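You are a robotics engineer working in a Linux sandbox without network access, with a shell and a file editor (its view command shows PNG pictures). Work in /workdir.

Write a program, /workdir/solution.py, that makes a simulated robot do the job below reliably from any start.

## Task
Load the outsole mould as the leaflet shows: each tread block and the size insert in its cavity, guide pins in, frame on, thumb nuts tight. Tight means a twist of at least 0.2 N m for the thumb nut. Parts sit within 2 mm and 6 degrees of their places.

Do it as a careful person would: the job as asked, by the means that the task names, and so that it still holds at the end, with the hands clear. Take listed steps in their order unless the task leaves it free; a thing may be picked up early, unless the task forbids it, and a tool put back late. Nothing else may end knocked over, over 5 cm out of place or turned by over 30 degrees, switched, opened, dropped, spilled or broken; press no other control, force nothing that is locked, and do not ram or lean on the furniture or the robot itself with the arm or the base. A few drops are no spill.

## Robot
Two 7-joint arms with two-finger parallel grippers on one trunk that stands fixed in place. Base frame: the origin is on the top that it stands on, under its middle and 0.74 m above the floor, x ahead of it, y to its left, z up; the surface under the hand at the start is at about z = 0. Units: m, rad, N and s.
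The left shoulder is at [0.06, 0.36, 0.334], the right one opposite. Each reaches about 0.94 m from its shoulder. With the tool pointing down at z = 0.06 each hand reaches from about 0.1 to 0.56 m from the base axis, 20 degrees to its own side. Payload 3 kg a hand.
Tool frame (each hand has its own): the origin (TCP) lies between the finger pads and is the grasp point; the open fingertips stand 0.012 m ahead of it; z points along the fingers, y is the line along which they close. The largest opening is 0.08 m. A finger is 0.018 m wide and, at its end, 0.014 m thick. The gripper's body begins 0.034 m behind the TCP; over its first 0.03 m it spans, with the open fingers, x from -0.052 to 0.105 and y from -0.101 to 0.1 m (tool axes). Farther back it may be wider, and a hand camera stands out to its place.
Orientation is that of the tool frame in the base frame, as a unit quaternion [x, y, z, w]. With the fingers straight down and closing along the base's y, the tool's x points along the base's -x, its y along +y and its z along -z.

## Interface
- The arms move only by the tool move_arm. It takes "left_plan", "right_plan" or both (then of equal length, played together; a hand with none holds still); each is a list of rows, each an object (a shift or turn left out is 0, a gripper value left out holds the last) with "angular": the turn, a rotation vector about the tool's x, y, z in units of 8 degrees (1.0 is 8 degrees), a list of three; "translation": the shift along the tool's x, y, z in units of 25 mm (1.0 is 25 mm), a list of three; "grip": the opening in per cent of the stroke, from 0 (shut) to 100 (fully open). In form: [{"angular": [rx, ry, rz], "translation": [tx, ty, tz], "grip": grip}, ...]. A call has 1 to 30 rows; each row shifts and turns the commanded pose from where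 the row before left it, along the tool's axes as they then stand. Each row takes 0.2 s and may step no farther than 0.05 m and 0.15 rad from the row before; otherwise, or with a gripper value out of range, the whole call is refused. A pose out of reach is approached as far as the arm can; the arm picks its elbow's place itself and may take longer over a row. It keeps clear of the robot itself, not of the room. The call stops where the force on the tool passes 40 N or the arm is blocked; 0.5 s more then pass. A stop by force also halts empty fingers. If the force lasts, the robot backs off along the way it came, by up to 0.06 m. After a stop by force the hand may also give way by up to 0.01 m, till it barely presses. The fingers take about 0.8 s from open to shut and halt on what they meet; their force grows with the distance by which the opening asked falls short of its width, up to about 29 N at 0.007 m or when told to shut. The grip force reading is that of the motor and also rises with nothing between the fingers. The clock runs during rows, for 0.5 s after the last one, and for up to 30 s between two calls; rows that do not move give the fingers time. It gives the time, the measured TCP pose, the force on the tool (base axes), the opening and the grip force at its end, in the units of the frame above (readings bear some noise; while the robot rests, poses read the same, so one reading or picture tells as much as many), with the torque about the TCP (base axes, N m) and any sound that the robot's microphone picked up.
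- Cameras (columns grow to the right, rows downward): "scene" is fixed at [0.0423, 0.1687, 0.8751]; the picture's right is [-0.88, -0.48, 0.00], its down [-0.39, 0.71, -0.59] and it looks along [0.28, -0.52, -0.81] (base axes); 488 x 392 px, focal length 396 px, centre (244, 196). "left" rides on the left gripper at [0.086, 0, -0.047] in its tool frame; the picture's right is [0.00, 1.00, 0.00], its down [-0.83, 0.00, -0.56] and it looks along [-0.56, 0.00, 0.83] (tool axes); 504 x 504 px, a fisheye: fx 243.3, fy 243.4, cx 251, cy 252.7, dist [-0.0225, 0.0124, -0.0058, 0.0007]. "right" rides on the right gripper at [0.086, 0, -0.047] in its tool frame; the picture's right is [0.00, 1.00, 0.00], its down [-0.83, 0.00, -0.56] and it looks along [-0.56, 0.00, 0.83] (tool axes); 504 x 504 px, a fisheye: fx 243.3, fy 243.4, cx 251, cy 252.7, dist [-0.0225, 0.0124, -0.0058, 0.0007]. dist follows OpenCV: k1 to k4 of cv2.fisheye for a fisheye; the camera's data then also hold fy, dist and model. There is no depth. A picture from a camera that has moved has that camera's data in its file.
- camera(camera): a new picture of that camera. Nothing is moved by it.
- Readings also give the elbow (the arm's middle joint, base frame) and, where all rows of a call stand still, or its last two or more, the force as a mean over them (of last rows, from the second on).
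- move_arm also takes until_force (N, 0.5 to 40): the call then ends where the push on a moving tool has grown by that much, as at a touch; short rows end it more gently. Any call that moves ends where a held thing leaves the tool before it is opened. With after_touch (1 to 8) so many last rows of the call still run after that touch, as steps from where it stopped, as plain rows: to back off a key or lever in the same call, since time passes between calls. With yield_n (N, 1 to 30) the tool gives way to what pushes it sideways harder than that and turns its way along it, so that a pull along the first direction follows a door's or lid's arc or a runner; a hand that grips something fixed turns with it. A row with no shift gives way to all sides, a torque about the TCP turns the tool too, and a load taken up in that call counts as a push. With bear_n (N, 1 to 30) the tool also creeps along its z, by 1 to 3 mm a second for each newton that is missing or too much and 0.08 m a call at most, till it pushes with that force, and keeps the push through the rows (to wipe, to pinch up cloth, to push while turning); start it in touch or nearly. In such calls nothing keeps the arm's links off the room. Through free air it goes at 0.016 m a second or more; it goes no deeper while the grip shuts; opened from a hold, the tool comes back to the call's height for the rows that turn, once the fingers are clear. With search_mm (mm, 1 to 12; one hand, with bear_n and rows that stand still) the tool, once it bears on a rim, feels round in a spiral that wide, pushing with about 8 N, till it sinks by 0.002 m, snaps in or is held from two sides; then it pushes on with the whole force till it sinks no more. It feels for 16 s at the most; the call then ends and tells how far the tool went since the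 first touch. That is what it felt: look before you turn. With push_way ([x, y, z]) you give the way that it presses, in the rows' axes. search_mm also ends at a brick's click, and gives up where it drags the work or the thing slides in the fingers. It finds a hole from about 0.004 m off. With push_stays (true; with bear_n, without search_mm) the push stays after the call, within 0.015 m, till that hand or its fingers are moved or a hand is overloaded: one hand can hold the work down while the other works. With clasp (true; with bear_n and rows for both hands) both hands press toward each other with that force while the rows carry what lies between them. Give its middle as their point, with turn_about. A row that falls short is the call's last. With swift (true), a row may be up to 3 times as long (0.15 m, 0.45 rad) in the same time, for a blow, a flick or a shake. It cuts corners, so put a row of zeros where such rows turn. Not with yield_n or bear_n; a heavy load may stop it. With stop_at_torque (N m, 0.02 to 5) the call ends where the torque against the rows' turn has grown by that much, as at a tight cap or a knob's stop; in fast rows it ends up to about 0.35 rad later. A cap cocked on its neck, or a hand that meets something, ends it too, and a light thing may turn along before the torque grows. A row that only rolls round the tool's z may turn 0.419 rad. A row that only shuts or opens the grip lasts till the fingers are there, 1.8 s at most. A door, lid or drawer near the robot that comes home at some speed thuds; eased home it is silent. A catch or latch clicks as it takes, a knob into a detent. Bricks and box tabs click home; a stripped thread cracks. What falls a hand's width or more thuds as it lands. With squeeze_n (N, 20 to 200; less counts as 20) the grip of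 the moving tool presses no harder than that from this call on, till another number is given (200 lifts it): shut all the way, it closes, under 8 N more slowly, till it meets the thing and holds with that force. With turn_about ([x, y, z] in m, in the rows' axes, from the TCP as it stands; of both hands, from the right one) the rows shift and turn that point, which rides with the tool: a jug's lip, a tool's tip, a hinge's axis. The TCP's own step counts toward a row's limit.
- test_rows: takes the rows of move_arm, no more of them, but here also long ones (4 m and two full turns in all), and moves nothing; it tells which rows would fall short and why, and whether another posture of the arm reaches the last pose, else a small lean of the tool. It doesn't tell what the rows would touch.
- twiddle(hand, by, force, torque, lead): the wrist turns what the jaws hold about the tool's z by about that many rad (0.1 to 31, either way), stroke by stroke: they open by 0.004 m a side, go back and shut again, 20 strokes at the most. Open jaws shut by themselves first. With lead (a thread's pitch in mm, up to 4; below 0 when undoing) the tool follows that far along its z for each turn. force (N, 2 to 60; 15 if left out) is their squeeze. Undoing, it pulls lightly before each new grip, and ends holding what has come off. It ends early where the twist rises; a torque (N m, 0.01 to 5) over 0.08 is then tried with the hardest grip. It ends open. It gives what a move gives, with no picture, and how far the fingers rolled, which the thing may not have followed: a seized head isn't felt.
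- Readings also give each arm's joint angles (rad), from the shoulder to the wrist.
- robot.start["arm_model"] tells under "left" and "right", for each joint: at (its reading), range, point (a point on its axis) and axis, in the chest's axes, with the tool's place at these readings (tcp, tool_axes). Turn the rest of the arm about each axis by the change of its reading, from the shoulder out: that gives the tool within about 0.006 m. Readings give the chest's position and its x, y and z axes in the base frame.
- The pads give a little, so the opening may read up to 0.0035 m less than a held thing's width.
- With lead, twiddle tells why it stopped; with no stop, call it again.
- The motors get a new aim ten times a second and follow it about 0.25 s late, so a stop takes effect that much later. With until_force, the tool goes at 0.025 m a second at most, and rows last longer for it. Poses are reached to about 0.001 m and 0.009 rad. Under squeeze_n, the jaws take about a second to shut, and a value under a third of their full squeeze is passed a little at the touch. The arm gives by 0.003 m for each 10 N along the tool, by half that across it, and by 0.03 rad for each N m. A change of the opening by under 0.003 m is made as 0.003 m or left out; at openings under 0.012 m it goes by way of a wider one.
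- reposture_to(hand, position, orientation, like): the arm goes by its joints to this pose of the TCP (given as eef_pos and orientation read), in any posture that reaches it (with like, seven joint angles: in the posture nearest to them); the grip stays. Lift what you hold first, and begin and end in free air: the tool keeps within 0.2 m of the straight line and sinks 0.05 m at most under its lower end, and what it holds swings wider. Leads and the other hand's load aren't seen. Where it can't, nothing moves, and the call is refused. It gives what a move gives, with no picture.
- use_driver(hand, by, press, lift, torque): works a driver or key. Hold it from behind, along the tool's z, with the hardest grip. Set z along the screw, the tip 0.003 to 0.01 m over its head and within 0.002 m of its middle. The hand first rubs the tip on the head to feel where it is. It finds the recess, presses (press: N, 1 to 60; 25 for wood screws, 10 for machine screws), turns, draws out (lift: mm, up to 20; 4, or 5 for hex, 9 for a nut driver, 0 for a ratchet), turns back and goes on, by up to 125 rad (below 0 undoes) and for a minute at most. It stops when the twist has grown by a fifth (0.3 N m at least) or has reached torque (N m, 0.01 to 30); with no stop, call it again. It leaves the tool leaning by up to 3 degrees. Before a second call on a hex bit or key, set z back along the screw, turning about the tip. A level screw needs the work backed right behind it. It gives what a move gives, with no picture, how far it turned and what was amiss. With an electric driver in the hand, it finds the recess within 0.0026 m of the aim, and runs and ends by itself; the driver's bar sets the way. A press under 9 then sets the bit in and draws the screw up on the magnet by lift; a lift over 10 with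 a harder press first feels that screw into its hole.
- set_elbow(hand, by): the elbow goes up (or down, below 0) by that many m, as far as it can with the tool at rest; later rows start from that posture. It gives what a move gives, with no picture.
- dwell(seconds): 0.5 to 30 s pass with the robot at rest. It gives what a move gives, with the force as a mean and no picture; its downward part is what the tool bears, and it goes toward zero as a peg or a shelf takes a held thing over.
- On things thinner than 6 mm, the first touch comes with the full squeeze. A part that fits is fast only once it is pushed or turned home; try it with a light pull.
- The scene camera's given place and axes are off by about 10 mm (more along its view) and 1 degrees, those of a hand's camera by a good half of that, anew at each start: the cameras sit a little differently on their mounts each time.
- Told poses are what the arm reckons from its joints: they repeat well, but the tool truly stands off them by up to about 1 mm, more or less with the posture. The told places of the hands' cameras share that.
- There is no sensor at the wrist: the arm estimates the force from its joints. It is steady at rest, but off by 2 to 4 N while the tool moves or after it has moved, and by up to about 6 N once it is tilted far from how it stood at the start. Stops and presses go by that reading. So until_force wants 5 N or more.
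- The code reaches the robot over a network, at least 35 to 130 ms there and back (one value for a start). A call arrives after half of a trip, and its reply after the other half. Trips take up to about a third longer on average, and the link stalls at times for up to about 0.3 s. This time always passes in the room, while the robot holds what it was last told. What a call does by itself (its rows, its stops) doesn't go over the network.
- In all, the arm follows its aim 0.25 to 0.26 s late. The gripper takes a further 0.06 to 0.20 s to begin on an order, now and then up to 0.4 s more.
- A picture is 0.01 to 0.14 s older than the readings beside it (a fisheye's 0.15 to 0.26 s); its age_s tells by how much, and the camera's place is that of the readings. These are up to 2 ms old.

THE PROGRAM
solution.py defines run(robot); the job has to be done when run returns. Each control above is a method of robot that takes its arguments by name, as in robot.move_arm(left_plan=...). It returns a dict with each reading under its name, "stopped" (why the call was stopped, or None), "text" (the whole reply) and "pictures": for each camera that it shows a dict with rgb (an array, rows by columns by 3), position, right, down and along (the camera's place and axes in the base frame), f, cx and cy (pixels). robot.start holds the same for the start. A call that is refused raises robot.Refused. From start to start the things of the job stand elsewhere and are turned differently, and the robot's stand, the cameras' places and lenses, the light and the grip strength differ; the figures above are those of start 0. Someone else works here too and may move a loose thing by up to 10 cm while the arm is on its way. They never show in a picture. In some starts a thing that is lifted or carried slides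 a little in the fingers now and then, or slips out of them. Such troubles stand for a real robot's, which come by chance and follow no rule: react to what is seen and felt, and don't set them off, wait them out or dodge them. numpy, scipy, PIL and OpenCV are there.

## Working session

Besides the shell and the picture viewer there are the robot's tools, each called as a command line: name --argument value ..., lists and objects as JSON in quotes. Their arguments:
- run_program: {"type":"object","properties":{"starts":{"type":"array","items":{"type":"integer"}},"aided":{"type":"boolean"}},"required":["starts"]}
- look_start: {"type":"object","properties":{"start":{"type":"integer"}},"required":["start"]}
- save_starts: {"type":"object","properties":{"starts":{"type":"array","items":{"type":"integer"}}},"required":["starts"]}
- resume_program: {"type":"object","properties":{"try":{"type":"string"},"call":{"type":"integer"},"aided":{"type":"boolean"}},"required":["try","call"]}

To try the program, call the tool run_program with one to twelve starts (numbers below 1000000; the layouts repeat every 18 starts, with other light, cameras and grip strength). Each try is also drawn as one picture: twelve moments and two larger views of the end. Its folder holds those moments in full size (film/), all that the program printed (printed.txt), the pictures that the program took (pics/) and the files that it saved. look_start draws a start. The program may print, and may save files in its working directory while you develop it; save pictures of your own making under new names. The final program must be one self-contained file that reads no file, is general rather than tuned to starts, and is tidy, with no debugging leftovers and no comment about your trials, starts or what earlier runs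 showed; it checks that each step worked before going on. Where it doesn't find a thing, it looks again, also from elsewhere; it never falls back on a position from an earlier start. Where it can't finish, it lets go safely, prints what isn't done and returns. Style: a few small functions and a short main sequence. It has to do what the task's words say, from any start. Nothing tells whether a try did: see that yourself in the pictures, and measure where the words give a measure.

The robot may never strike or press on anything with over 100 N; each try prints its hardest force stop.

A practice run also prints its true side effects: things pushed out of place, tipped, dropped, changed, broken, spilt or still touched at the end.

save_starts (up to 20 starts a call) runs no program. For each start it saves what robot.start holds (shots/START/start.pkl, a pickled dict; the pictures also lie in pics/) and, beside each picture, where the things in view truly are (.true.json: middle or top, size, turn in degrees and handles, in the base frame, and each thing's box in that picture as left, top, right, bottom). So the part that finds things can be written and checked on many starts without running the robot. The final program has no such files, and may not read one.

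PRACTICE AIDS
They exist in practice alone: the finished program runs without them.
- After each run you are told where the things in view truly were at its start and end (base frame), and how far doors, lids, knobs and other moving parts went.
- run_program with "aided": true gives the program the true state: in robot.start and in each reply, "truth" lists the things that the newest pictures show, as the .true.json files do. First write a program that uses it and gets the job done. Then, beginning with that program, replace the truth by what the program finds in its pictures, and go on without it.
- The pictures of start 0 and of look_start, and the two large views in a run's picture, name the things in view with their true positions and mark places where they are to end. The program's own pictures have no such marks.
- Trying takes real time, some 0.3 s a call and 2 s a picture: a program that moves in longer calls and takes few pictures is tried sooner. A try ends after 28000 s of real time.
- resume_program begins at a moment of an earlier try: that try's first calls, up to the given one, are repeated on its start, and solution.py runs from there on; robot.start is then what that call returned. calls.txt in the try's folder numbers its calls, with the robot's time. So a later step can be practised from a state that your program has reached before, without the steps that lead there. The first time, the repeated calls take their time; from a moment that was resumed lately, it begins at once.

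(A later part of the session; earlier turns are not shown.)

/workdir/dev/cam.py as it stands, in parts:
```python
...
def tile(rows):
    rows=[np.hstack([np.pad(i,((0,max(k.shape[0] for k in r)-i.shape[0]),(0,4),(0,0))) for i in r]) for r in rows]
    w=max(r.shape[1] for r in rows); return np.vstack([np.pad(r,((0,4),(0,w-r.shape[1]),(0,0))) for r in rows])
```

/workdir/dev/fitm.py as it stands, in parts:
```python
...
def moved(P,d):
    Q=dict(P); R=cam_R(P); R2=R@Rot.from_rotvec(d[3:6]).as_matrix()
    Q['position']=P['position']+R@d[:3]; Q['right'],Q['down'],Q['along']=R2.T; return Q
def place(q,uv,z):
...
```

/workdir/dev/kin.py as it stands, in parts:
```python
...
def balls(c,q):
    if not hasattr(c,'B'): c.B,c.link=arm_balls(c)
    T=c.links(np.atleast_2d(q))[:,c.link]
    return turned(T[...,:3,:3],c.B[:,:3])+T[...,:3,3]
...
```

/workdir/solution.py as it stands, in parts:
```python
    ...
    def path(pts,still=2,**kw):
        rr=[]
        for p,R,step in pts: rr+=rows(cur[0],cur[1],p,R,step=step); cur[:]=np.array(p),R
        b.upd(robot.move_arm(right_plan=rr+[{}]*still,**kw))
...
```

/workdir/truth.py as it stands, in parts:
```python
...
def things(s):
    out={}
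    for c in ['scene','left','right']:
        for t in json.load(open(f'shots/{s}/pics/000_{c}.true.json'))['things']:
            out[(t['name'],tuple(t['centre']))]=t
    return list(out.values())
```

View /workdir/v/a.png

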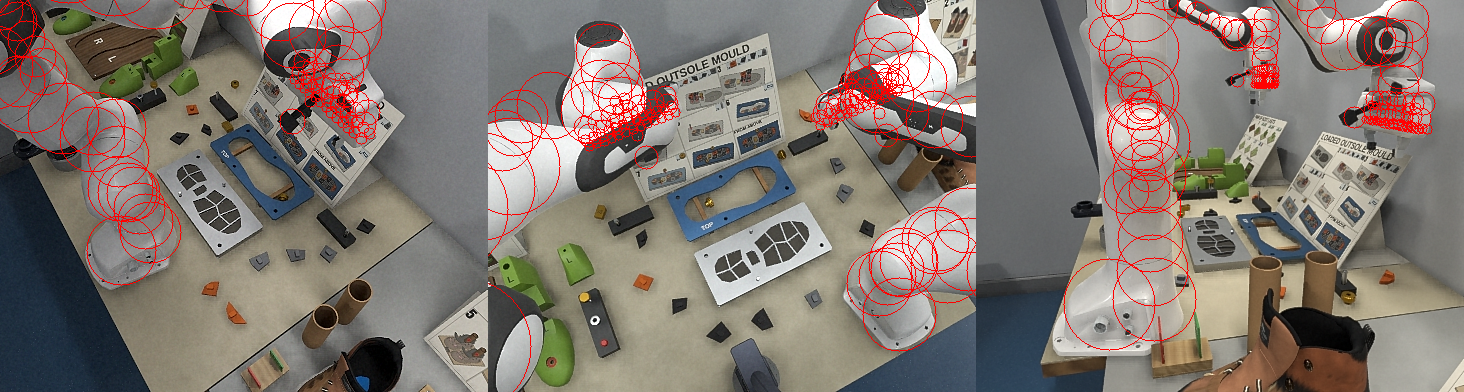

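```bash
cd /workdir; python3 -c "
import sys; sys.path.insert(0,'dev')
from fitm import *
m=pickle.load(open('dev/mould0.pkl','rb')); a=0.0175; R=np.array([[np.cos(a),-np.sin(a)],[np.sin(a),np.cos(a)]])
for k,p in m['poly'].items(): print(k,[tuple(x) for x in (p@R.T*1000).round(1).tolist()])
print(m['H']@R.T)
"
mkdir -p src; cat > src/a_geometry.py <<'E'
"""Load the outsole mould: size insert and tread blocks, guide pins, frame, thumb nuts."""
import itertools

import cv2
import numpy as np
from scipy.optimize import least_squares
from scipy.sparse.csgraph import dijkstra
from scipy.spatial.transform import Rotation

MM = 0.001
X, Y, Z = np.eye(3)


class Trouble(Exception):
    """A step did not work out."""


# ---------------------------------------------------------------- geometry

def dot(a, b):
    return (a * b).sum(-1)


def unit(v):
    return v / (np.linalg.norm(v, axis=-1, keepdims=True) + 1e-12)


def spin(axis, angle):
    return Rotation.from_rotvec(np.multiply.outer(angle, axis)).as_matrix()


def pose(R=np.eye(3), p=(0, 0, 0)):
    T = np.zeros(np.shape(R)[:-2] + (4, 4))
    T[..., :3, :3], T[..., :3, 3], T[..., 3, 3] = R, p, 1
    return T


def shift(x=0.0, y=0.0, z=0.0):
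    return pose(p=(x, y, z))


def turn(axis, degrees):
    return pose(spin(axis, np.radians(degrees)))


def nudge(six):
    """The pose for a shift and a rotation vector."""
    return pose(Rotation.from_rotvec(six[3:]).as_matrix(), six[:3])


def as_six(T):
    return np.append(T[:3, 3], Rotation.from_matrix(T[:3, :3]).as_rotvec())


def inv(T):
    return np.linalg.inv(T)


def apply(T, points):
    return points @ T[:3, :3].T + T[:3, 3]


def rotated(R, v):
    return (R @ v[..., None])[..., 0]


def apart(A, B):
    """Distance (m) and angle (degrees) between two poses."""
    six = as_six(inv(A) @ B)
    return np.linalg.norm(six[:3]), np.degrees(np.linalg.norm(six[3:]))


def heading(T):
    return np.degrees(np.arctan2(T[1, 0], T[0, 0]))


def slant(T):
    return np.degrees(np.arccos(np.clip(T[2, 2], -1, 1)))


def circle(radius, centre=(0, 0), corners=24):
    a = np.linspace(0, 2 * np.pi, corners, endpoint=False)
    return np.column_stack([np.cos(a), np.sin(a)]) * radius + centre


def oblong(length, width, centre=(0, 0), bevel=0.0):
    x, y = length / 2, width / 2
    half = [(x, bevel - y), (x, y - bevel), (x - bevel, y), (bevel - x, y)] if bevel else [(x, -y), (x, y)]
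    return np.vstack([half, np.negative(half)]) + centre


def side_normals(outline):
    side = unit(np.roll(outline, -1, 0) - outline)
    return np.column_stack([side[:, 1], -side[:, 0]])


def inset(outline, by):
    after = side_normals(outline)
    before = np.roll(after, 1, 0)
    return outline - by * (before + after) / (1 + dot(before, after))[:, None]


def prism(outline, low, high):
    """A convex prism along z as outward normals and their offsets."""
    normals = side_normals(outline)
    return (np.vstack([np.pad(normals, ((0, 0), (0, 1))), Z, -Z]),
            np.append(dot(normals, outline), [high, -low]))


def crosses(prisms, starts, ends):
    """Which of the segments pass through one of the prisms."""
    hit = np.zeros(len(starts), bool)
    for normals, offsets in prisms:
        rate = (ends - starts) @ normals.T + 1e-12
        at = (offsets - starts @ normals.T) / rate
        hit |= np.where(rate < 0, at, 0).max(1).clip(0) < np.where(rate > 0, at, 1).min(1).clip(None, 1)
    return hit


class Solid:
    """Convex prisms (outline, low, high) and rims (outline, height, facing), with points along their edges."""

    def __init__(self, prisms, rims=(), spacing=1.5 * MM):
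        self.prisms = [prism(*p) for p in prisms]
        self.corners = np.vstack([np.pad(o, ((0, 0), (0, 1)), constant_values=z) for o, *zs in prisms for z in zs])
        self.centre = (self.corners.min(0) + self.corners.max(0)) / 2
        self.half = np.ptp(self.corners, axis=0) / 2
        edges = []
        for (outline, low, high), (normals, _) in zip(prisms, self.prisms):
            for i, (a, b) in enumerate(zip(outline, np.roll(outline, -1, 0))):
                edges += [([*a, high], [*b, high], Z, normals[i]), ([*a, low], [*b, low], -Z, normals[i]),
                          ([*a, low], [*a, high], normals[i], normals[(i - 1) % len(outline)])]
        for outline, z, facing in rims:
            edges += [([*a, z], [*b, z], facing * Z, facing * Z) for a, b in zip(outline, np.roll(outline, -1, 0))]
        samples = []
        for a, b, face, other in edges:
            way = np.subtract(b, a)
            count = max(1, int(np.linalg.norm(way) / spacing) - 1)
            samples += [(a + way * (i + 1) / (count + 1), unit(way), face, other) for i in range(count)]
        self.points, self.ways, self.face, self.other = np.array(samples).transpose(1, 0, 2)
        self.rim = dot(self.face, self.other) > 0.9999

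    def edges(self, eye):
        """Points on the edges that show from an eye point, and how plainly (outline 1, crease less)."""
        sight = unit(eye - self.points)
        front, back = dot(self.face, sight) > 0.03, dot(self.other, sight) > 0.03
        crease = front & back & (dot(self.face, self.other) < 0.1)
        keep = np.flatnonzero((front != back) | crease | (self.rim & front))
        points, sight = self.points[keep], sight[keep]
        hidden = crosses(self.prisms, points + sight * 0.4 * MM, points + sight)
        backed = crosses(self.prisms, points - sight * 0.4 * MM, points - sight)
        weight = np.where(self.rim[keep] | ~(backed | crease[keep]), 1.0, 0.3)
        return points[~hidden], self.ways[keep][~hidden], weight[~hidden]
E
cat > src/c_vision.py <<'E'


# ---------------------------------------------------------------- pictures

class View:
    """One picture, the camera's pose and what stands between the camera and the scene."""

    def __init__(self, picture, mount=np.eye(4), screens=()):
        axes = np.column_stack([picture["right"], picture["down"], picture["along"]])
        self.told = pose(Rotation.from_matrix(axes).as_matrix(), picture["position"])
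        self.pose = self.told @ mount
        self.screens = list(screens)
        self.rgb = picture["rgb"].astype(np.float32)
        self.light = (self.rgb / 255) ** GAMMA
        self.focal = np.array([picture["f"], picture.get("fy", picture["f"])])
        self.middle = np.array([picture["cx"], picture["cy"]])
        self.dist = picture.get("dist")
        tone = cv2.GaussianBlur(np.log(self.rgb + 12), (0, 0), 1.0)
        self.slope = np.stack(np.gradient(tone, axis=(1, 0)), -1)

    @property
    def eye(self):
        return self.pose[:3, 3]

    def project(self, points):
        c = (points - self.eye) @ self.pose[:3, :3]
        r = np.hypot(c[..., 0], c[..., 1]) + 1e-12
        a = np.arctan2(r, c[..., 2])
        bent = np.tan(a.clip(0, 1.5)) if self.dist is None else a * np.polyval([*self.dist[::-1], 1], a.clip(0, 1.5) ** 2)
        return self.middle + self.focal * c[..., :2] * (bent / r)[..., None]

    def sample(self, image, pixels):
        pixels = pixels.astype(np.float32)
        return cv2.remap(image, pixels[..., 0], pixels[..., 1], cv2.INTER_CUBIC)

    def shows(self, points):
        """Which points lie in the picture with nothing known in front of them."""
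        pixels = self.project(points)
        seen = ((pixels > 6) & (pixels < np.array(self.rgb.shape[1::-1]) - 7)).all(-1)
        if self.dist is not None:
            seen &= np.linalg.norm(pixels - self.middle, axis=-1) < 1.04 * self.focal[0]
        for solid, T in self.screens:
            local = inv(T)
            seen[seen] = ~crosses(solid.prisms, apply(local, points[seen]), apply(local, self.eye))
        return seen

    def edges(self, solid, T):
        """The solid's visible edge points, their pixels, the edges' normals in the picture and their weights."""
        points, ways, weight = solid.edges(apply(inv(T), self.eye))
        seen = self.shows(apply(T, points))
        points, ways, weight = points[seen], ways[seen], weight[seen]
        pixels = self.project(apply(T, points))
        along = unit(self.project(apply(T, points + ways * 0.1 * MM)) - pixels)
        return points, pixels, along[:, ::-1] * [1, -1], weight

    def find_edges(self, pixels, normals, reach):
        """How far along each normal the plainest edge lies (px), and its contrast."""
        steps = np.arange(-reach - 1, reach + 1.01, 0.25)
        line = self.sample(self.light, pixels[:, None] + steps[:, None] * normals[:, None])
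        change = np.linalg.norm(line[:, 4:] - line[:, :-4], axis=-1)
        contrast = (change / (np.linalg.norm(line[:, 4:] + line[:, :-4], axis=-1) / 2 + DARK))[:, 1:-1]
        before, at, after, steps = change[:, :-2], change[:, 1:-1], change[:, 2:], steps[3:-3]
        peak = (at >= before) & (at > after)
        best = np.arange(len(at)), (peak * np.sqrt(contrast) * np.exp(-0.5 * (steps / reach) ** 2)).argmax(1)
        fine = 0.125 * (before - after)[best] / np.minimum((before - 2 * at + after)[best], -1e-9)
        return steps[best[1]] + fine.clip(-0.2, 0.2), (contrast * peak)[best]


def fit(solid, T, views, slack, reaches=(4, 2.5, 1.5), about=np.eye(4)):
    """Move a solid till its edges meet those in the views; slack (mm, degrees) is its freedom in the frame `about`.

    Gives the pose and the share of the edges that were met."""
    slack = np.array(slack, float) * np.repeat([MM, np.pi / 180], 3)
    free, six, share = np.flatnonzero(slack), np.zeros(6), 0.0
    before, behind = T @ about, inv(about)

    def misses(six):
        now = before @ nudge(six) @ behind
        return np.concatenate([dot(v.project(apply(now, p)) - found, n) for v, p, found, n in pairs])

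    for reach in reaches:
        pairs, weights, sure = [], [], []
        for view in views:
            points, pixels, normals, weight = view.edges(solid, before @ nudge(six) @ behind)
            if len(points):
                offset, contrast = view.find_edges(pixels, normals, reach)
                pairs.append((view, points, pixels + offset[:, None] * normals, normals))
                weights.append(weight)
                sure.append((contrast / FAINT - 0.5).clip(0, 1))
        if sum(map(len, weights)) < 12:
            return T, 0.0
        weights, sure = np.concatenate(weights), np.concatenate(sure)
        for _ in range(3):
            miss = misses(six)
            J = np.column_stack([(misses(six + 1e-6 * e) - miss) / 1e-6 for e in np.eye(6)[free]])
            w = weights * sure / (1 + (miss / (0.25 * reach)) ** 2) ** 2
            H = J.T @ (J * w[:, None]) + np.diag(slack[free] ** -2.0)
            six[free] -= np.linalg.solve(H, J.T @ (w * miss) + six[free] / slack[free] ** 2)
        share = np.average(sure * np.exp(-0.5 * (misses(six) / 0.6) ** 2), weights=weights)
    return before @ nudge(six) @ behind, share
E
cat > src/d_arms.py <<'E'


# ---------------------------------------------------------------- arms

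def beads(a, b, radius, count):
    return [np.append(p, radius) for p in np.linspace(a, b, count)]


HAND_BALLS = np.array(
    beads([-0.01, -0.091, -0.045], [-0.01, 0.091, -0.045], 0.011, 13)
    + beads([0.01, -0.091, -0.045], [0.01, 0.091, -0.045], 0.011, 13)
    + beads([0, -0.08, -0.065], [0, 0.08, -0.065], 0.023, 7) + beads([0, -0.08, -0.092], [0, 0.08, -0.092], 0.023, 7)
    + [[-0.041, y, z, 0.013] for y in (-0.009, 0.009) for z in (-0.055, -0.078)]
    + [[0.092, 0, -0.06, 0.024], [0.055, 0, -0.085, 0.012], [0, 0, -0.125, 0.045], [0, 0, -0.16, 0.046]])


def finger_balls(gap):
    tips = [[x, s * (gap / 2 + y), z, 0.004] for s in (-1, 1) for x in (-0.005, 0.005) for y in (0.004, 0.01)
            for z in (0.008, 0)]
    return np.array(tips + [[0, s * (gap / 2 + 0.014), -0.02, 0.012] for s in (-1, 1)])


def hand_screen(gap):
    """The hand's body and fingers as they block its camera's sight."""
    fingers = [(oblong(0.022, width, (0, s * (gap / 2 + width / 2 - 0.001))), low, high) for s in (-1, 1)
               for width, low, high in ((0.018, -0.012, 0.0135), (0.03, -0.04, -0.006))]
    return Solid(fingers + [(oblong(0.05, 0.21), -0.12, -0.031)], spacing=1)


def solve_turn(axis, v, a, value, branch):
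    """The turn of v about an axis that makes its product with a equal a value, and whether there is one."""
    along = dot(v, axis) * dot(a, axis)
    cos, sin = dot(a, v) - along, dot(a, np.cross(axis, v))
    ratio = (value - along) / np.hypot(cos, sin)
    return np.arctan2(sin, cos) + branch * np.arccos(ratio.clip(-1, 1)), abs(ratio) <= 1


def angle_about(axis, v, w):
    return np.arctan2(dot(axis, np.cross(v, w)), dot(v, w) - dot(v, axis) * dot(w, axis))


class Chain:
    """An arm's kinematics and its bulk as balls."""

    def __init__(self, model, chest):
        self.at = np.array(model["at"])
        self.low, self.high = np.array(model["range"]).T
        self.point = apply(chest, np.array(model["point"]))
        self.axis = unit(np.array(model["axis"]) @ chest[:3, :3].T)
        self.tool = chest @ pose(Rotation.from_matrix(np.transpose(model["tool_axes"])).as_matrix(), model["tcp"])
        self.foot = self.point[0] * [1, 1, 0]
        self.side = np.sign(self.foot[1])
        links = self.link_balls()
        self.balls = np.vstack(links)
        self.link = np.concatenate([[i] * len(balls) for i, balls in enumerate(links)])

    def link_balls(self):
        foot, (shoulder, bend, elbow, wrist) = self.foot, self.point[[1, 2, 3, 5]]
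        a2, a4, a6 = -self.side * self.axis[[1, 3, 5]]
        upper, fore = unit(bend - shoulder), self.axis[4] * np.sign(self.axis[4] @ (wrist - elbow))
        neck, top = apply(self.tool, np.array([[0, 0, -0.207], [0, 0, -0.247]]))
        return [[[*foot + 0.03 * Z, 0.078], [*foot + 0.09 * Z, 0.066], [*foot + 0.03 * Z - 0.08 * X, 0.085]],
                beads(foot + 0.15 * Z, foot + 0.21 * Z, 0.058, 2)
                + beads(shoulder - 0.04 * a2 - 0.06 * Z, shoulder - 0.072 * a2, 0.058, 2),
                beads(shoulder + 0.072 * a2, shoulder + 0.04 * a2 + 0.06 * upper, 0.058, 2)
                + beads(shoulder, shoulder + 0.19 * upper, 0.058, 4),
                beads(shoulder + 0.25 * upper, elbow + 0.055 * a4, 0.058, 2),
                beads(elbow - 0.055 * a4, wrist - 0.31 * fore, 0.058, 2),
                beads(wrist - 0.26 * fore, wrist - 0.21 * fore, 0.056, 2) + [[*wrist + 0.07 * a6, 0.055]]
                + beads(wrist - 0.15 * fore + 0.05 * a6, wrist - 0.06 * fore + 0.08 * a6, 0.04, 3),
                beads(wrist, neck, 0.05, 3) + [[*top, 0.045]],
                np.column_stack([apply(self.tool, HAND_BALLS[:, :3]), HAND_BALLS[:, 3]])]

    def joint(self, i, by):
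        R = spin(self.axis[i], by)
        return pose(R, self.point[i] - R @ self.point[i])

    def frames(self, q):
        q = np.atleast_2d(q)
        T = [np.tile(np.eye(4), (len(q), 1, 1))]
        for i in range(7):
            T.append(T[-1] @ self.joint(i, q[:, i] - self.at[i]))
        return np.stack(T, 1)

    def forward(self, q):
        return self.frames(q)[:, 7] @ self.tool

    def centres(self, q):
        T = self.frames(q)[:, self.link]
        return rotated(T[..., :3, :3], self.balls[:, :3]) + T[..., :3, 3]

    def postures(self, T, count=110):
        """Joint angles that put the tool at T, one for each setting of the last joint and each branch."""
        last, wrist_branch, shoulder_branch = (g.ravel() for g in np.meshgrid(
            np.linspace(self.low[6], self.high[6], count), [-1, 1], [-1, 1]))
        a, (shoulder, elbow, wrist) = self.axis, self.point[[1, 3, 5]]
        d = np.zeros((7, len(last)))
        d[6] = last - self.at[6]
        G = T @ inv(self.tool) @ self.joint(6, -d[6])
        R, upper, fore = G[:, :3, :3], shoulder - elbow, wrist - elbow
        v = rotated(R.transpose(0, 2, 1), shoulder - R @ wrist - G[:, :3, 3])
        d[3], spans = solve_turn(a[3], fore, upper, (upper @ upper + fore @ fore - dot(v, v)) / 2, -1)
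        w = spin(a[3], -d[3]) @ upper - fore
        d[5], bends = solve_turn(a[5], v, a[4], w @ a[4], wrist_branch)
        d[4] = angle_about(a[4], rotated(spin(a[5], d[5]), v), w)
        R = R @ (spin(a[3], d[3]) @ spin(a[4], d[4]) @ spin(a[5], d[5])).transpose(0, 2, 1)
        d[1], _ = solve_turn(a[1], a[2], a[0], R @ a[2] @ a[0], shoulder_branch)
        d[0] = angle_about(a[0], spin(a[1], d[1]) @ a[2], R @ a[2])
        d[2] = angle_about(a[2], a[1], (spin(a[0], d[0]) @ spin(a[1], d[1])).transpose(0, 2, 1) @ R @ a[1])
        q = self.low + (d.T + self.at - self.low) % (2 * np.pi)
        return q[spans & bends & (self.spare(q) > 0.03) & (q[:, 3] > 0.6)]

    def spare(self, q):
        return np.minimum(q - self.low, self.high - q).min(-1)

    def strain(self, q):
        """How awkward postures are."""
        return 0.15 * (q[:, 2] ** 2 + q[:, 4] ** 2) + 0.03 / self.spare(q) + 0.1 / (q[:, 3] - 0.5)


def ball_gap(centres, radii, others, other_radii):
    return (np.linalg.norm(centres[:, :, None] - others[:, None], axis=-1) - radii[:, None] - other_radii).min((1, 2))


def box_gap(centres, radii, boxes):
    """The least distance of each set of balls from the boxes (pose, half sizes)."""
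    back, half = inv(np.array([T for T, _ in boxes])), np.array([h for _, h in boxes])
    local = (centres @ back[:, :3].reshape(-1, 4)[:, :3].T).reshape(*centres.shape[:2], -1, 3) + back[:, :3, 3]
    out = abs(local) - half
    return (np.linalg.norm(out.clip(0), axis=-1) + out.max(-1).clip(None, 0) - radii[:, None]).min((1, 2))


def rows_between(start, end, step=0.04, least=1):
    """Rows that take the tool straight from one pose to another."""
    six = as_six(inv(start) @ end)
    count = int(np.ceil(max(np.linalg.norm(six[:3]) / step, np.linalg.norm(six[3:]) / 0.12, least)))
    return [{"angular": (six[3:] / count / np.radians(8)).tolist(),
             "translation": (six[:3] / count @ spin(six[3:], i / count) / 0.025).tolist()} for i in range(count)]


class Arm:
    """One arm with its gripper and camera."""

    def __init__(self, cell, name):
        start = cell.robot.start
        self.cell, self.name = cell, name
        self.chain = Chain(start["arm_model"][name], pose(np.transpose(start["chest axes"]), start["chest position"]))
        self.aim = self.tool
        self.mount = np.eye(4)
        self.lens = inv(self.chain.tool) @ View(start["pictures"][name]).told
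        self.load = np.zeros((0, 4))

    def reading(self, key):
        return np.array(self.cell.readings[f"{self.name}_{key}"])

    @property
    def tool(self):
        return pose(Rotation.from_quat(self.reading("orientation")).as_matrix(), self.reading("eef_pos"))

    @property
    def joints(self):
        return self.reading("joint angles")

    @property
    def gap(self):
        return float(self.reading("finger_gap"))

    @property
    def other(self):
        return next(arm for arm in self.cell.arms if arm is not self)

    def look(self):
        picture = self.cell.robot.camera(camera=self.name)["pictures"][self.name]
        view = View(picture, self.mount)
        view.tool = view.told @ inv(self.lens)
        view.screens = [(hand_screen(self.gap), view.tool)]
        return view

    def move(self, *targets, step=0.04, rest=0, **options):
        """Go straight through the poses; tells whether something stopped the tool."""
        rows = [row for a, b in zip((self.aim, *targets), targets) for row in rows_between(a, b, step)] + [{}] * rest
        self.aim = targets[-1]
        for i in range(0, len(rows), 30):
            if self.cell.call("move_arm", **{f"{self.name}_plan": rows[i:i + 30]}, **options)["stopped"]:
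                self.aim = self.tool
                return True
        return False

    def grip(self, gap, **options):
        rows = [{"grip": float(np.clip(gap / 0.08 * 100, 0, 100))}]
        self.cell.call("move_arm", **{f"{self.name}_plan": rows}, **options)
        return self.gap

    def body_gap(self, q, beside):
        """How far postures keep from the robot's own body and from the other arm in the posture `beside`."""
        chain, twin = self.chain, self.other.chain
        centres, radii = chain.centres(q), chain.balls[:, 3]
        near, far, big = chain.link <= 2, chain.link >= 5, radii > 0.02
        own = ball_gap(centres[:, far], radii[far], centres[:, near], radii[near])
        both = ball_gap(centres[:, big], radii[big], twin.centres(beside)[:, big], radii[big])
        return np.minimum.reduce([own, both - 0.005, box_gap(centres[:, ~near], radii[~near], MAST)]) - BODY_MARGIN

    def room_gap(self, q, boxes):
        outer = self.chain.link >= 3
        return box_gap(self.chain.centres(q)[:, outer], self.chain.balls[outer, 3], boxes)

    def posture_for(self, poses, beside=None):
        """The cost and the joint angles at the first pose of the best way to reach the poses in turn."""
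        beside = self.other.rest if beside is None else beside
        boxes, first, cost = self.cell.boxes(), None, 0
        for T in poses:
            q = self.chain.postures(T)
            if not len(q):
                return np.inf, None
            gap = np.minimum(self.body_gap(q, beside), self.room_gap(q, boxes) - 0.003)
            here = np.where(gap > 0, self.chain.strain(q) + 0.004 / (gap.clip(0) + 0.002), np.inf)
            if first is None:
                first, now = q, q
            else:
                jump = abs(now[:, None] - q).max(-1)
                nearest = jump.argmin(1)
                here, now = np.where(jump.min(1) < 0.6, here[nearest] + jump.min(1), np.inf), q[nearest]
            cost = cost + here
        best = np.argmin(cost + 0.03 * abs(first - self.joints).sum(1))
        return cost[best] / len(poses), first[best]

    def leeway(self, q, boxes):
        """For each posture the gaps to the robot, from the arm to the room, and from fingers and load to the room."""
        small, T = np.vstack([finger_balls(self.gap), self.load]), self.chain.forward(q)
        centres = rotated(T[:, None, :3, :3], small[:, :3]) + T[:, None, :3, 3]
        return np.column_stack([self.body_gap(q, self.other.joints), self.room_gap(q, boxes),
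                                box_gap(centres, small[:, 3], boxes)])

    def passable(self, a, b, boxes):
        q = np.linspace(a, b, int(abs(b - a).max() / 0.04) + 3)
        tcp = self.chain.forward(q)[:, :3, 3]
        stray = np.linalg.norm(tcp - np.linspace(tcp[0], tcp[-1], len(q)), axis=1).max()
        if stray > 0.17 or tcp[:, 2].min() < min(tcp[0, 2], tcp[-1, 2]) - 0.035:
            return False
        gaps = self.leeway(q, boxes)
        share = np.linspace(0, 1, len(q))[:, None]
        run = 0.04 * abs(b - a).max()
        wanted = np.minimum(np.minimum(gaps[0] + run * share, gaps[-1] + run * (1 - share)) - 0.003, [0.0, 0.025, 0.02])
        return bool((gaps >= wanted).all())

    def route(self, goal, spread):
        """Postures to pass through on the way to a goal posture, or None."""
        start, boxes = self.joints, self.cell.boxes()
        if spread < 0.5 and self.passable(start, goal, boxes):
            return [goal]
        rng, nodes = self.cell.rng, [self.rest]
        for share, rise in itertools.product((0, 0.3, 0.5, 0.7, 1), (0.07, 0.14, 0.24)):
            between = start + share * (goal - start)
            q = self.chain.postures(shift(z=rise) @ self.chain.forward(between)[0])
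            nodes += list(q[np.argsort(abs(q - between).sum(1))[:1]])
        nodes = np.array(nodes)
        nodes = np.vstack([nodes, nodes[rng.integers(len(nodes), size=120)] + rng.normal(0, spread, (120, 7))])
        nodes = nodes[(self.chain.spare(nodes) > 0.06) & (self.leeway(nodes, boxes) > [0.01, 0.035, 0.035]).all(1)]
        nodes = np.vstack([start, goal, nodes])
        length = np.linalg.norm((nodes[:, None] - nodes) * [1, 1, 0.8, 0.8, 0.5, 0.5, 0.3], axis=-1) + 0.6
        length[0, 1] = np.inf
        checked = set()
        while len(checked) < 400:
            before = dijkstra(length, indices=0, return_predecessors=True)[1]
            if before[1] < 0:
                break
            way = [1]
            while way[0]:
                way.insert(0, before[way[0]])
            for i, j in zip(way, way[1:]):
                if (i, j) not in checked and not self.passable(nodes[i], nodes[j], boxes):
                    length[i, j] = np.inf
                checked.add((i, j))
            if np.isfinite(length[way[:-1], way[1:]]).all():
                return list(nodes[way[1:]])
        return None

    def travel(self, goal):
        """Go by the joints to a posture, clear of everything known."""
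        for spread in (0.3, 0.4, 0.6, 0.8):
            if abs(self.joints - goal).max() < 0.02:
                return
            way = self.route(goal, spread)
            if way and all(self.swing(q) for q in way):
                return
        raise Trouble(f"the {self.name} arm finds no way")

    def swing(self, q):
        T = self.chain.forward(q)[0]
        try:
            reply = self.cell.call("reposture_to", hand=self.name, position=T[:3, 3].tolist(), like=q.tolist(),
                                   orientation=Rotation.from_matrix(T[:3, :3]).as_quat().tolist())
        except self.cell.robot.Refused:
            return False
        arrived = not reply["stopped"] and apart(self.tool, T)[0] < 0.004
        self.aim = T if arrived else self.tool
        return arrived

    @property
    def rest(self):
        """A posture that is out of the other arm's way and above all things."""
        q = self.chain.postures(pose(p=self.chain.foot) @ turn(Z, self.chain.side * 35) @ shift(0.36, 0, 0.36) @ DOWN)
        return q[self.chain.strain(q).argmin()]
E
```

```text
H1 [(-96.0, -3.0), (-90.5, 32.8), (-110.3, 31.0), (-125.6, 18.5), (-130.8, 0.7)]
H2 [(-92.9, -2.7), (-57.8, 3.8), (-50.5, 28.2), (-87.4, 32.8)]
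H3 [(-125.4, -20.8), (-110.1, -33.2), (-88.6, -35.0), (-95.9, -6.0), (-130.7, -2.4)]
H4 [(-85.5, -35.1), (-52.3, -34.2), (-57.8, 0.6), (-92.8, -5.8)]
INS [(-43.9, -20.9), (-21.0, -21.0), (-21.2, 7.7), (-27.3, 13.8), (-43.9, 13.8)]
M1 [(-7.1, -3.6), (29.9, 6.6), (22.5, 39.6), (-12.7, 28.5)]
M2 [(33.0, 6.7), (59.5, -2.4), (68.0, 46.1), (43.0, 46.1), (25.5, 40.5)]
M3 [(-14.6, -38.4), (23.4, -45.8), (29.8, 3.4), (-7.1, -6.8)]
M4 [(26.4, -46.2), (42.8, -48.0), (65.0, -43.3), (59.4, -5.7), (33.0, 3.5)]
T1 [(62.6, -2.6), (97.3, 3.8), (94.4, 39.4), (71.0, 45.7)]
T2 [(68.0, -42.5), (100.2, -30.5), (97.7, 0.7), (62.5, -5.7)]
T3 [(103.1, -28.6), (118.6, -16.5), (126.3, 3.6), (120.6, 22.6), (97.6, 37.6)]
[[-0.13291033  0.05057021]
 [ 0.13291033 -0.05057021]]
```

```bash
cd /workdir; cat > src/b_parts.py <<'E'


# ---------------------------------------------------------------- the parts and the workplace
# The mould's frame lies on the table under its middle: x runs from heel to toe, y away from the robot.

CAVITIES = {  # in the leaflet's order: step, colour, outline (mm)
    "size insert": (2, "brass", [(-43.9, -20.9), (-21.0, -21.0), (-21.2, 7.7), (-27.3, 13.8), (-43.9, 13.8)]),
    "far heel block": (2, "orange", [(-96.0, -3.0), (-90.5, 32.8), (-110.3, 31.0), (-125.6, 18.5), (-130.8, 0.7)]),
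    "far breast block": (2, "black", [(-92.9, -2.7), (-57.8, 3.8), (-50.5, 28.2), (-87.4, 32.8)]),
    "near heel block": (2, "black", [(-125.4, -20.8), (-110.1, -33.2), (-88.6, -35.0), (-95.9, -6.0), (-130.7, -2.4)]),
    "near breast block": (2, "grey", [(-85.5, -35.1), (-52.3, -34.2), (-57.8, 0.6), (-92.8, -5.8)]),
    "far waist block": (3, "orange", [(-7.1, -3.6), (29.9, 6.6), (22.5, 39.6), (-12.7, 28.5)]),
    "far ball block": (3, "black", [(33.0, 6.7), (59.5, -2.4), (68.0, 46.1), (43.0, 46.1), (25.5, 40.5)]),
    "near waist block": (3, "black", [(-14.6, -38.4), (23.4, -45.8), (29.8, 3.4), (-7.1, -6.8)]),
    "near ball block": (3, "grey", [(26.4, -46.2), (42.8, -48.0), (65.0, -43.3), (59.4, -5.7), (33.0, 3.5)]),
    "far front block": (4, "grey", [(62.6, -2.6), (97.3, 3.8), (94.4, 39.4), (71.0, 45.7)]),
    "near front block": (4, "black", [(68.0, -42.5), (100.2, -30.5), (97.7, 0.7), (62.5, -5.7)]),
    "toe block": (4, "orange", [(103.1, -28.6), (118.6, -16.5), (126.3, 3.6), (120.6, 22.6), (97.6, 37.6)]),
}
PLATE_TOP = 20 * MM
PIN_HOLES = np.array([(-132.9, 50.6), (132.9, -50.6)]) * MM
PLATE = oblong(0.31, 0.14, bevel=3 * MM)
MOULD = Solid([(PLATE, 0, PLATE_TOP)],
              [(np.array(c[2]) * MM, PLATE_TOP, 1) for c in CAVITIES.values()]
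              + [(circle(5.3 * MM, hole, 16), PLATE_TOP, 1) for hole in PIN_HOLES], spacing=3 * MM)

DOWN = turn(Y, 180)
MAST = [(shift(0, 0, 0.04), (0.047, 0.047, 0.04)), (shift(-0.04, 0, 0.09), (0.105, 0.026, 0.012)),
        (shift(-0.008, 0, 0.1) @ turn(Y, -13) @ shift(z=0.45), (0.02, 0.02, 0.45))]
TABLE = (shift(z=-0.5), (2, 2, 0.5))
BODY_MARGIN = 0.036
GAMMA, DARK, FAINT = 1.6, 0.02, 0.1
E
cat > src/e_cell.py <<'E'


# ---------------------------------------------------------------- the workplace as the robot knows it

class Cell:
    """The robot, its latest readings and where things were last seen."""

    def __init__(self, robot):
        self.robot, self.readings = robot, dict(robot.start)
        self.rng = np.random.default_rng(0)
        self.arms = [Arm(self, name) for name in ("left", "right")]
        self.active = self.arms[1]
        self.mould = None

    def call(self, control, **arguments):
        reply = getattr(self.robot, control)(**arguments)
        self.readings.update(reply)
        return reply

    def boxes(self):
        if self.mould is None:
            return [(shift(z=-0.3), (2, 2, 0.5)), (shift(1.0, 0, 0), (0.42, 2, 0.27))]
        M = self.mould
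        return [TABLE, (M @ shift(0, 0, 0.02), (0.155, 0.07, 0.025)),
                (M @ shift(0, 0.257, 0) @ turn(X, -26.8) @ shift(0, 0.065, 0.15), (0.24, 0.065, 0.15)),
                (M @ shift(0.65, 0.2, 0), (0.245, 0.4, 0.17)), (M @ shift(-0.65, 0.2, 0), (0.26, 0.4, 0.12)),
                (M @ shift(0, 0.22, 0), (0.31, 0.02, 0.05)), (M @ shift(0, 1, 0), (2, 0.53, 2))]

    def use(self, arm):
        """Make room for an arm by sending the other to its rest."""
        if abs(arm.other.joints - arm.other.rest).max() > 0.3:
            arm.other.travel(arm.other.rest)
        self.active = arm

    def peek(self, point, distance, arms=None, yaws=range(0, 360, 30), tilts=(19, 0, 35)):
        """Take a picture of a point from the handiest pose at that distance."""
        options = []
        for arm, yaw, tilt in itertools.product(arms or self.arms, yaws, tilts):
            T = turn(Z, yaw) @ turn(Y, tilt) @ DOWN
            sight = apply(turn(Y, -19), Z)
            T[:3, 3] = point - T[:3, :3] @ (arm.lens[:3, 3] + distance * sight)
            cost, q = arm.posture_for([T])
            if np.isfinite(cost) and arm.leeway(q, self.boxes())[0, 2] > 0.02:
                cost += 0.1 * abs(q - arm.joints).sum() + 0.01 * abs(tilt - tilts[0]) + (arm is not self.active)
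                options.append((cost, arm, q))
        if not options:
            return None
        _, arm, q = min(options, key=lambda option: option[0])
        self.use(arm)
        arm.travel(q)
        return arm.look()


def rectify(view, frame, half, cell_size):
    """The picture laid on the plane z = 0 of a frame (rows along y), and which of it shows."""
    xs, ys = (np.arange(-h, h + 1e-9, cell_size) for h in half)
    grid = apply(frame, np.stack([*np.meshgrid(xs, ys), np.zeros((len(ys), len(xs)))], -1))
    return view.sample(view.rgb, view.project(grid)), view.shows(grid), grid


def spot_mould(view):
    """The mould's pose in one picture, by the pattern of its dark cavities, and how well it fits."""
    size = 0.003
    flat, seen, grid = rectify(view, shift(view.eye[0], view.eye[1], PLATE_TOP), (0.5, 0.5), size)
    tone = np.log(flat.mean(-1).clip(0) + 12)
    tone[~seen] = np.median(tone[seen])
    best = (-np.inf, None)
    for yaw in range(0, 360, 3):
        pattern = np.zeros((121, 121), np.float32)
        for outline, value in [(PLATE, 1)] + [(np.array(c[2]) * MM, -1) for c in CAVITIES.values()]:
            corners = outline @ turn(Z, yaw)[:2, :2].T / size + 60
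            cv2.fillPoly(pattern, [np.round(corners * 16).astype(np.int32)], value, shift=4)
        pattern[pattern > 0] *= (pattern < 0).sum() / (pattern > 0).sum()
        match = cv2.matchTemplate(tone, pattern, cv2.TM_CCORR_NORMED)
        row, column = np.unravel_index(match.argmax(), match.shape)
        best = max(best, (match.max(), shift(*grid[row + 60, column + 60, :2]) @ turn(Z, yaw)), key=lambda b: b[0])
    return fit(MOULD, best[1], [view], (8, 8, 12, 1, 1, 2), reaches=(5, 4, 3, 2, 1.5))


def level(T, z=0.0):
    return shift(T[0, 3], T[1, 3], z) @ turn(Z, heading(T))


def find_mould(cell):
    for arm in cell.arms:
        arm.move(shift(-0.06, 0, max(0.36 - arm.aim[2, 3], 0)) @ arm.aim)
    for y in (-0.2, 0.2, -0.45, 0.0, 0.45):
        view = cell.peek(np.array([0.28, y, 0]), 0.4)
        T, share = spot_mould(view) if view else (None, 0)
        if share > 0.5:
            cell.mould = level(T)
            return
    raise Trouble("the mould is not to be seen")


def calibrate(cell, arm):
    """Work out how the arm's camera truly sits, from pictures of the mould taken from several sides."""
    corners = np.pad(oblong(0.2, 0.1), ((0, 0), (0, 1)), constant_values=PLATE_TOP)
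    seen = []
    for yaws in ((0, -30, 30), (90, 60, 120), (180, 150, 210), (-90, -60, -120)):
        view = cell.peek(apply(cell.mould, np.array([-0.02 * arm.chain.side, 0, PLATE_TOP])), 0.19, [arm], yaws)
        T, share = spot_mould(view) if view else (None, 0)
        if share > 0.5:
            seen.append((view.told, apply(inv(view.pose) @ T, corners)))
    if len(seen) < 2:
        raise Trouble(f"the {arm.name} camera does not see the mould")

    def misses(x):
        true = apply(cell.mould @ nudge([x[6], x[7], 0, 0, 0, x[8]]), corners)
        return np.concatenate([(apply(told @ nudge(x[:6]), local) - true).ravel() for told, local in seen]
                              + [0.02 * x[:6]])

    x = least_squares(misses, np.zeros(9), x_scale=0.01).x
    arm.mount = nudge(x[:6])
    print(arm.name, len(seen), 'mount', (x * 1000).round(1), 'rms', (misses(x).std() * 1000).round(2))  #DBG
    cell.mould = cell.mould @ nudge([x[6], x[7], 0, 0, 0, x[8]])
    print('mould', cell.mould[:2, 3].round(4), heading(cell.mould))  #DBG


LOOKOUTS = [(-0.29, 0.28), (-0.27, -0.05), (0, -0.13), (0, 0.14), (0.29, 0.28), (0.27, -0.05)]
E
cat > src/z_main.py <<'E'


def run(robot):
    cell = Cell(robot)
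    find_mould(cell)
    views = []
    for arm in cell.arms[::-1]:
        calibrate(cell, arm)
    for u, v in LOOKOUTS:
        views.append(cell.peek(apply(cell.mould, np.array([u, v, 0])), 0.28))
    import pickle
    pickle.dump(dict(views=views, mould=cell.mould, mounts=[a.mount for a in cell.arms]), open('survey.pkl', 'wb'))
E
cat > build.sh <<'E'
#!/bin/bash
# build.sh [main-file]: dev build (src + recording harness);  build.sh final: the self-contained file
cd /workdir
if [ "$1" = final ]; then cat src/[a-y]_*.py src/z_main.py | grep -v '#DBG' > solution.py; exit; fi
cat src/[a-y]_*.py ${1:-src/z_main.py} > dev/main.py
cat > solution.py <<'S'
import sys
sys.path.insert(0,'/workdir/dev')
from harness import run
S
E
chmod +x build.sh
cat > dev/harness.py <<'E'
import pickle,time,shutil,traceback,sys
import numpy as np
class Rec:
    def __init__(s,robot):
        s._r=robot; s.start=robot.start; s.Refused=robot.Refused; s._f=open('calls.pkl','wb'); pickle.dump(robot.start,s._f); s.n=0; s.real=0; s.truth=robot.start.get('truth'); s.clock=0
    def __getattr__(s,name):
        def f(**kw):
            t=time.time(); s.n+=1
            try: o=getattr(s._r,name)(**kw)
            except s.Refused as e:
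                pickle.dump((name,kw,str(e)),s._f); print('   REFUSED',s.n,name,e); raise
            finally: s.real+=time.time()-t
            pickle.dump((name,kw,dict(o)),s._f); s._f.flush()
            if 'truth' in o: s.truth=o['truth']
            s.clock=o.get('clock',s.clock)
            return o
        return f
def run(robot):
    shutil.copy('/workdir/dev/main.py','main_used.py')
    import main
    np.set_printoptions(precision=2,suppress=True,linewidth=200)
    r=Rec(robot); t=time.time(); main.REC=r
    out=sys.stdout; sys.stdout=open('log.txt','w',buffering=1)
    try: main.run(r)
    except Exception: traceback.print_exc(file=sys.stdout)
    finally:
        sys.stdout.close(); sys.stdout=out
        print(''.join(open('log.txt').readlines()[-2:])[-300:],'real %.0f s, in calls %.0f s'%(time.time()-t,r.real))
class Refused(Exception): pass
class Done(BaseException): pass
def load(d):
    f=open(d+'/calls.pkl','rb'); start=pickle.load(f); calls=[]
    while True:
        try: calls.append(pickle.load(f))
        except Exception: return start,calls
class Replay:
    Refused=Refused
    def __init__(s,d,upto=10**9): s.start,s.calls=load(d); s.n=0; s.upto=upto; s.truth=s.start.get('truth'); s.clock=0
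    def __getattr__(s,name):
        def f(**kw):
            if s.n>=min(len(s.calls),s.upto): raise Done()
            nm,k,o=s.calls[s.n]; s.n+=1
            if nm!=name: print('replay diverged at',s.n,nm,name); raise Done()
            if isinstance(o,str): raise Refused(o)
            s.truth=o.get('truth',s.truth); s.clock=o.get('clock',s.clock); return o
        return f
E
./build.sh; cat > dev/fake.py <<'E'
import pickle,numpy as np,main
from scipy.spatial.transform import Rotation
class Fake:
    class Refused(Exception): pass
    def __init__(s,n): s.start=pickle.load(open(f'/workdir/shots/{n}/start.pkl','rb')); s.log=[]
    def reposture_to(s,hand,position,orientation,like):
        s.log.append((hand,np.round(like,2))); return {'stopped':None,hand+'_eef_pos':position,hand+'_orientation':orientation,hand+'_joint angles':like}
    def camera(s,camera): return s.start
    def move_arm(s,**k): return {'stopped':None}
E
cd dev; python3 -c "
from main import *; from fake import *; import time
for n,y0 in ((0,-0.35),(3,-0.05)):
    r=Fake(n); c=Cell(r); t=time.time()
    c.peek(np.array([0.28,-0.2,0]),0.4); c.mould=shift(0.246,y0)@turn(Z,-90)
    for arm in c.arms[::-1]:
      for yaws in ((0, -30, 30), (90, 60, 120), (180, 150, 210), (-90, -60, -120)):
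        v=c.peek(apply(c.mould, np.array([-0.02 * arm.chain.side, 0, PLATE_TOP])), 0.19, [arm], yaws); print(v is not None,len(r.log),r.log[-1],round(time.time()-t,1))
    for u,v in LOOKOUTS:
        v=c.peek(apply(c.mould, np.array([u, v, 0])), 0.28); print(v is not None,len(r.log),r.log[-1],round(time.time()-t,1))
L=pickle.load(open('../runs/003_start3/log.pkl','rb'))
for i in (6,7,9):
    t=time.time(); T,s=spot_mould(View(L[i]['pic'])); print(T[:3,3],heading(T),s,time.time()-t)
"
```

```text
True 3 ('right', array([ 0.38,  0.03, -0.4 ,  2.68, -0.01,  1.05, -0.02])) 1.1
True 4 ('right', array([ 0.66, -0.11, -0.18,  2.85, -0.4 ,  0.97, -0.23])) 1.2
False 4 ('right', array([ 0.66, -0.11, -0.18,  2.85, -0.4 ,  0.97, -0.23])) 1.2
True 5 ('right', array([-0.42, -0.09, -0.13,  2.83,  0.33,  0.97,  0.24])) 1.3
True 8 ('left', array([0.95, 0.93, 0.31, 1.19, 0.06, 1.19, 1.13])) 1.5
True 9 ('left', array([0.56, 0.65, 0.64, 2.03, 0.57, 0.29, 1.55])) 1.7
False 9 ('left', array([0.56, 0.65, 0.64, 2.03, 0.57, 0.29, 1.55])) 1.8
False 9 ('left', array([0.56, 0.65, 0.64, 2.03, 0.57, 0.29, 1.55])) 1.9
True 11 ('left', array([0.48, 0.35, 0.08, 1.95, 0.4 , 0.87, 1.34])) 2.9
True 12 ('left', array([ 1.15,  0.08, -0.1 ,  2.3 ,  0.36,  0.96,  0.82])) 3.8
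True 14 ('right', array([-0.07, -0.51,  0.12,  2.97,  0.07,  1.29, -0.02])) 4.4
True 15 ('right', array([ 0.17, -0.09, -0.15,  2.48, -0.01,  1.09,  0.03])) 5.3
True 17 ('right', array([-0.71,  0.35, -0.01,  1.89,  0.28,  1.13,  0.71])) 6.1
True 18 ('right', array([-1.09, -0.22, -0.14,  2.62,  0.09,  1.05,  0.29])) 6.8
True 3 ('right', array([ 1.02,  0.08, -0.14,  2.49,  0.17,  0.88,  0.24])) 1.2
True 4 ('right', array([ 1.01,  0.11, -0.  ,  2.46, -0.01,  0.91, -0.02])) 1.3
True 5 ('right', array([ 1.2 , -0.14,  0.07,  2.82, -0.56,  0.62, -0.86])) 1.5
True 6 ('right', array([ 0.8 , -0.28,  0.16,  2.93,  0.09,  0.49,  1.92])) 1.7
True 8 ('left', array([0.82, 0.28, 0.19, 2.22, 0.12, 0.95, 0.4 ])) 1.9
True 9 ('left', array([ 1.24, -0.05, -0.25,  2.76,  0.8 ,  0.4 ,  1.29])) 2.1
True 10 ('left', array([ 1.43,  0.1 , -0.08,  2.51, -0.49,  0.7 , -0.86])) 2.3
True 11 ('left', array([ 1.33,  0.3 , -0.11,  2.19, -0.1 ,  0.97, -0.29])) 2.4
True 13 ('left', array([-0.08,  0.12,  0.13,  2.24,  0.34,  0.96,  0.87])) 3.6
True 14 ('left', array([ 0.41, -0.16, -0.04,  2.66,  0.22,  1.22,  0.24])) 4.4
True 15 ('left', array([ 1.39, -0.09, -0.2 ,  2.52,  0.38,  0.88,  0.92])) 5.3
True 16 ('left', array([0.67, 0.2 , 0.02, 2.15, 0.38, 0.95, 0.97])) 6.7
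True 17 ('left', array([ 1.09,  0.73, -0.06,  1.41, -0.19,  0.73, -2.49])) 7.7
True 18 ('left', array([0.9 , 0.55, 0.21, 1.75, 0.64, 0.94, 1.18])) 8.5
[ 0.24193287 -0.05444188  0.01156175] -90.63922432866707 0.8042570573557942 0.5772483348846436
[-0.06194241  0.04416782 -0.00346642] -44.315513744685994 0.17949082679015074 0.5330262184143066
[ 0.35153746 -0.08315928  0.00075473] -90.09039240019705 0.10365880450558326 0.5437908172607422
```

```bash
cd /workdir; python3 - <<'E'
import re
p='src/e_cell.py'; s=open(p).read()
s=s.replace('''    tone = np.log(flat.mean(-1).clip(0) + 12)
    tone[~seen] = np.median(tone[seen])
''','''    tone = np.log(flat.mean(-1).clip(0) + 12)
    tone = cv2.GaussianBlur(np.where(seen, tone - np.median(tone[seen]), 0), (0, 0), 1)
''')
s=s.replace('''        pattern[pattern > 0] *= (pattern < 0).sum() / (pattern > 0).sum()
        match = cv2.matchTemplate(tone, pattern, cv2.TM_CCORR_NORMED)
''','''        match = cv2.matchTemplate(tone, pattern, cv2.TM_CCOEFF, mask=abs(pattern))
        area = abs(pattern).sum()
        mean, square = (cv2.matchTemplate(t, abs(pattern), cv2.TM_CCORR) / area for t in (tone, tone ** 2))
        match /= np.sqrt((square - mean ** 2).clip(0) + 0.02)
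''')
s=s.replace('''        view = cell.peek(apply(cell.mould, np.array([-0.02 * arm.chain.side, 0, PLATE_TOP])), 0.19, [arm], yaws)
''','''        points = (apply(cell.mould, np.array([-u * arm.chain.side, 0, PLATE_TOP])) for u in (0.02, 0.1))
        view = next(filter(None, (cell.peek(point, 0.19, [arm], yaws) for point in points)), None)
''')
open(p,'w').write(s)
E
./build.sh; cd dev; python3 -c "
from main import *; import pickle,time
L=pickle.load(open('../runs/003_start3/log.pkl','rb'))[6:]+pickle.load(open('../runs/004_start3/log.pkl','rb'))[:11:2]
for l in L:
    t=time.time(); T,s=spot_mould(View(l['pic'])); print(T[:3,3].round(4),round(heading(T),2),round(s,2),round(time.time()-t,1))
"
```

```text
[ 0.2419 -0.0544  0.0116] -90.65 0.8 1.4
[ 0.2418 -0.0562  0.0121] -90.78 0.81 1.3
[ 0.2392 -0.0564  0.0052] -92.67 0.29 1.7
[ 0.2406 -0.0556  0.0034] -90.22 0.23 2.0
[ 0.2415 -0.0497  0.0048] -90.7 0.28 1.9
[ 0.2412 -0.0579  0.0012] -89.34 0.41 1.9
[ 0.2421 -0.055   0.0005] -92.75 0.24 1.8
[ 2.462e-01 -5.050e-02  2.000e-04] -90.49 0.33 1.8
[ 0.2413 -0.0478  0.0018] -92.31 0.34 1.8
[ 0.2418 -0.0546  0.0028] -93.36 0.26 1.7
[ 0.2473 -0.0588  0.0034] -91.85 0.37 1.9
[ 0.2501 -0.0491  0.0027] -92.39 0.39 1.8
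[ 2.711e-01  3.520e-02 -2.000e-04] 171.22 0.12 2.0
[ 0.2444 -0.1691  0.0004] 98.98 0.17 1.8
```

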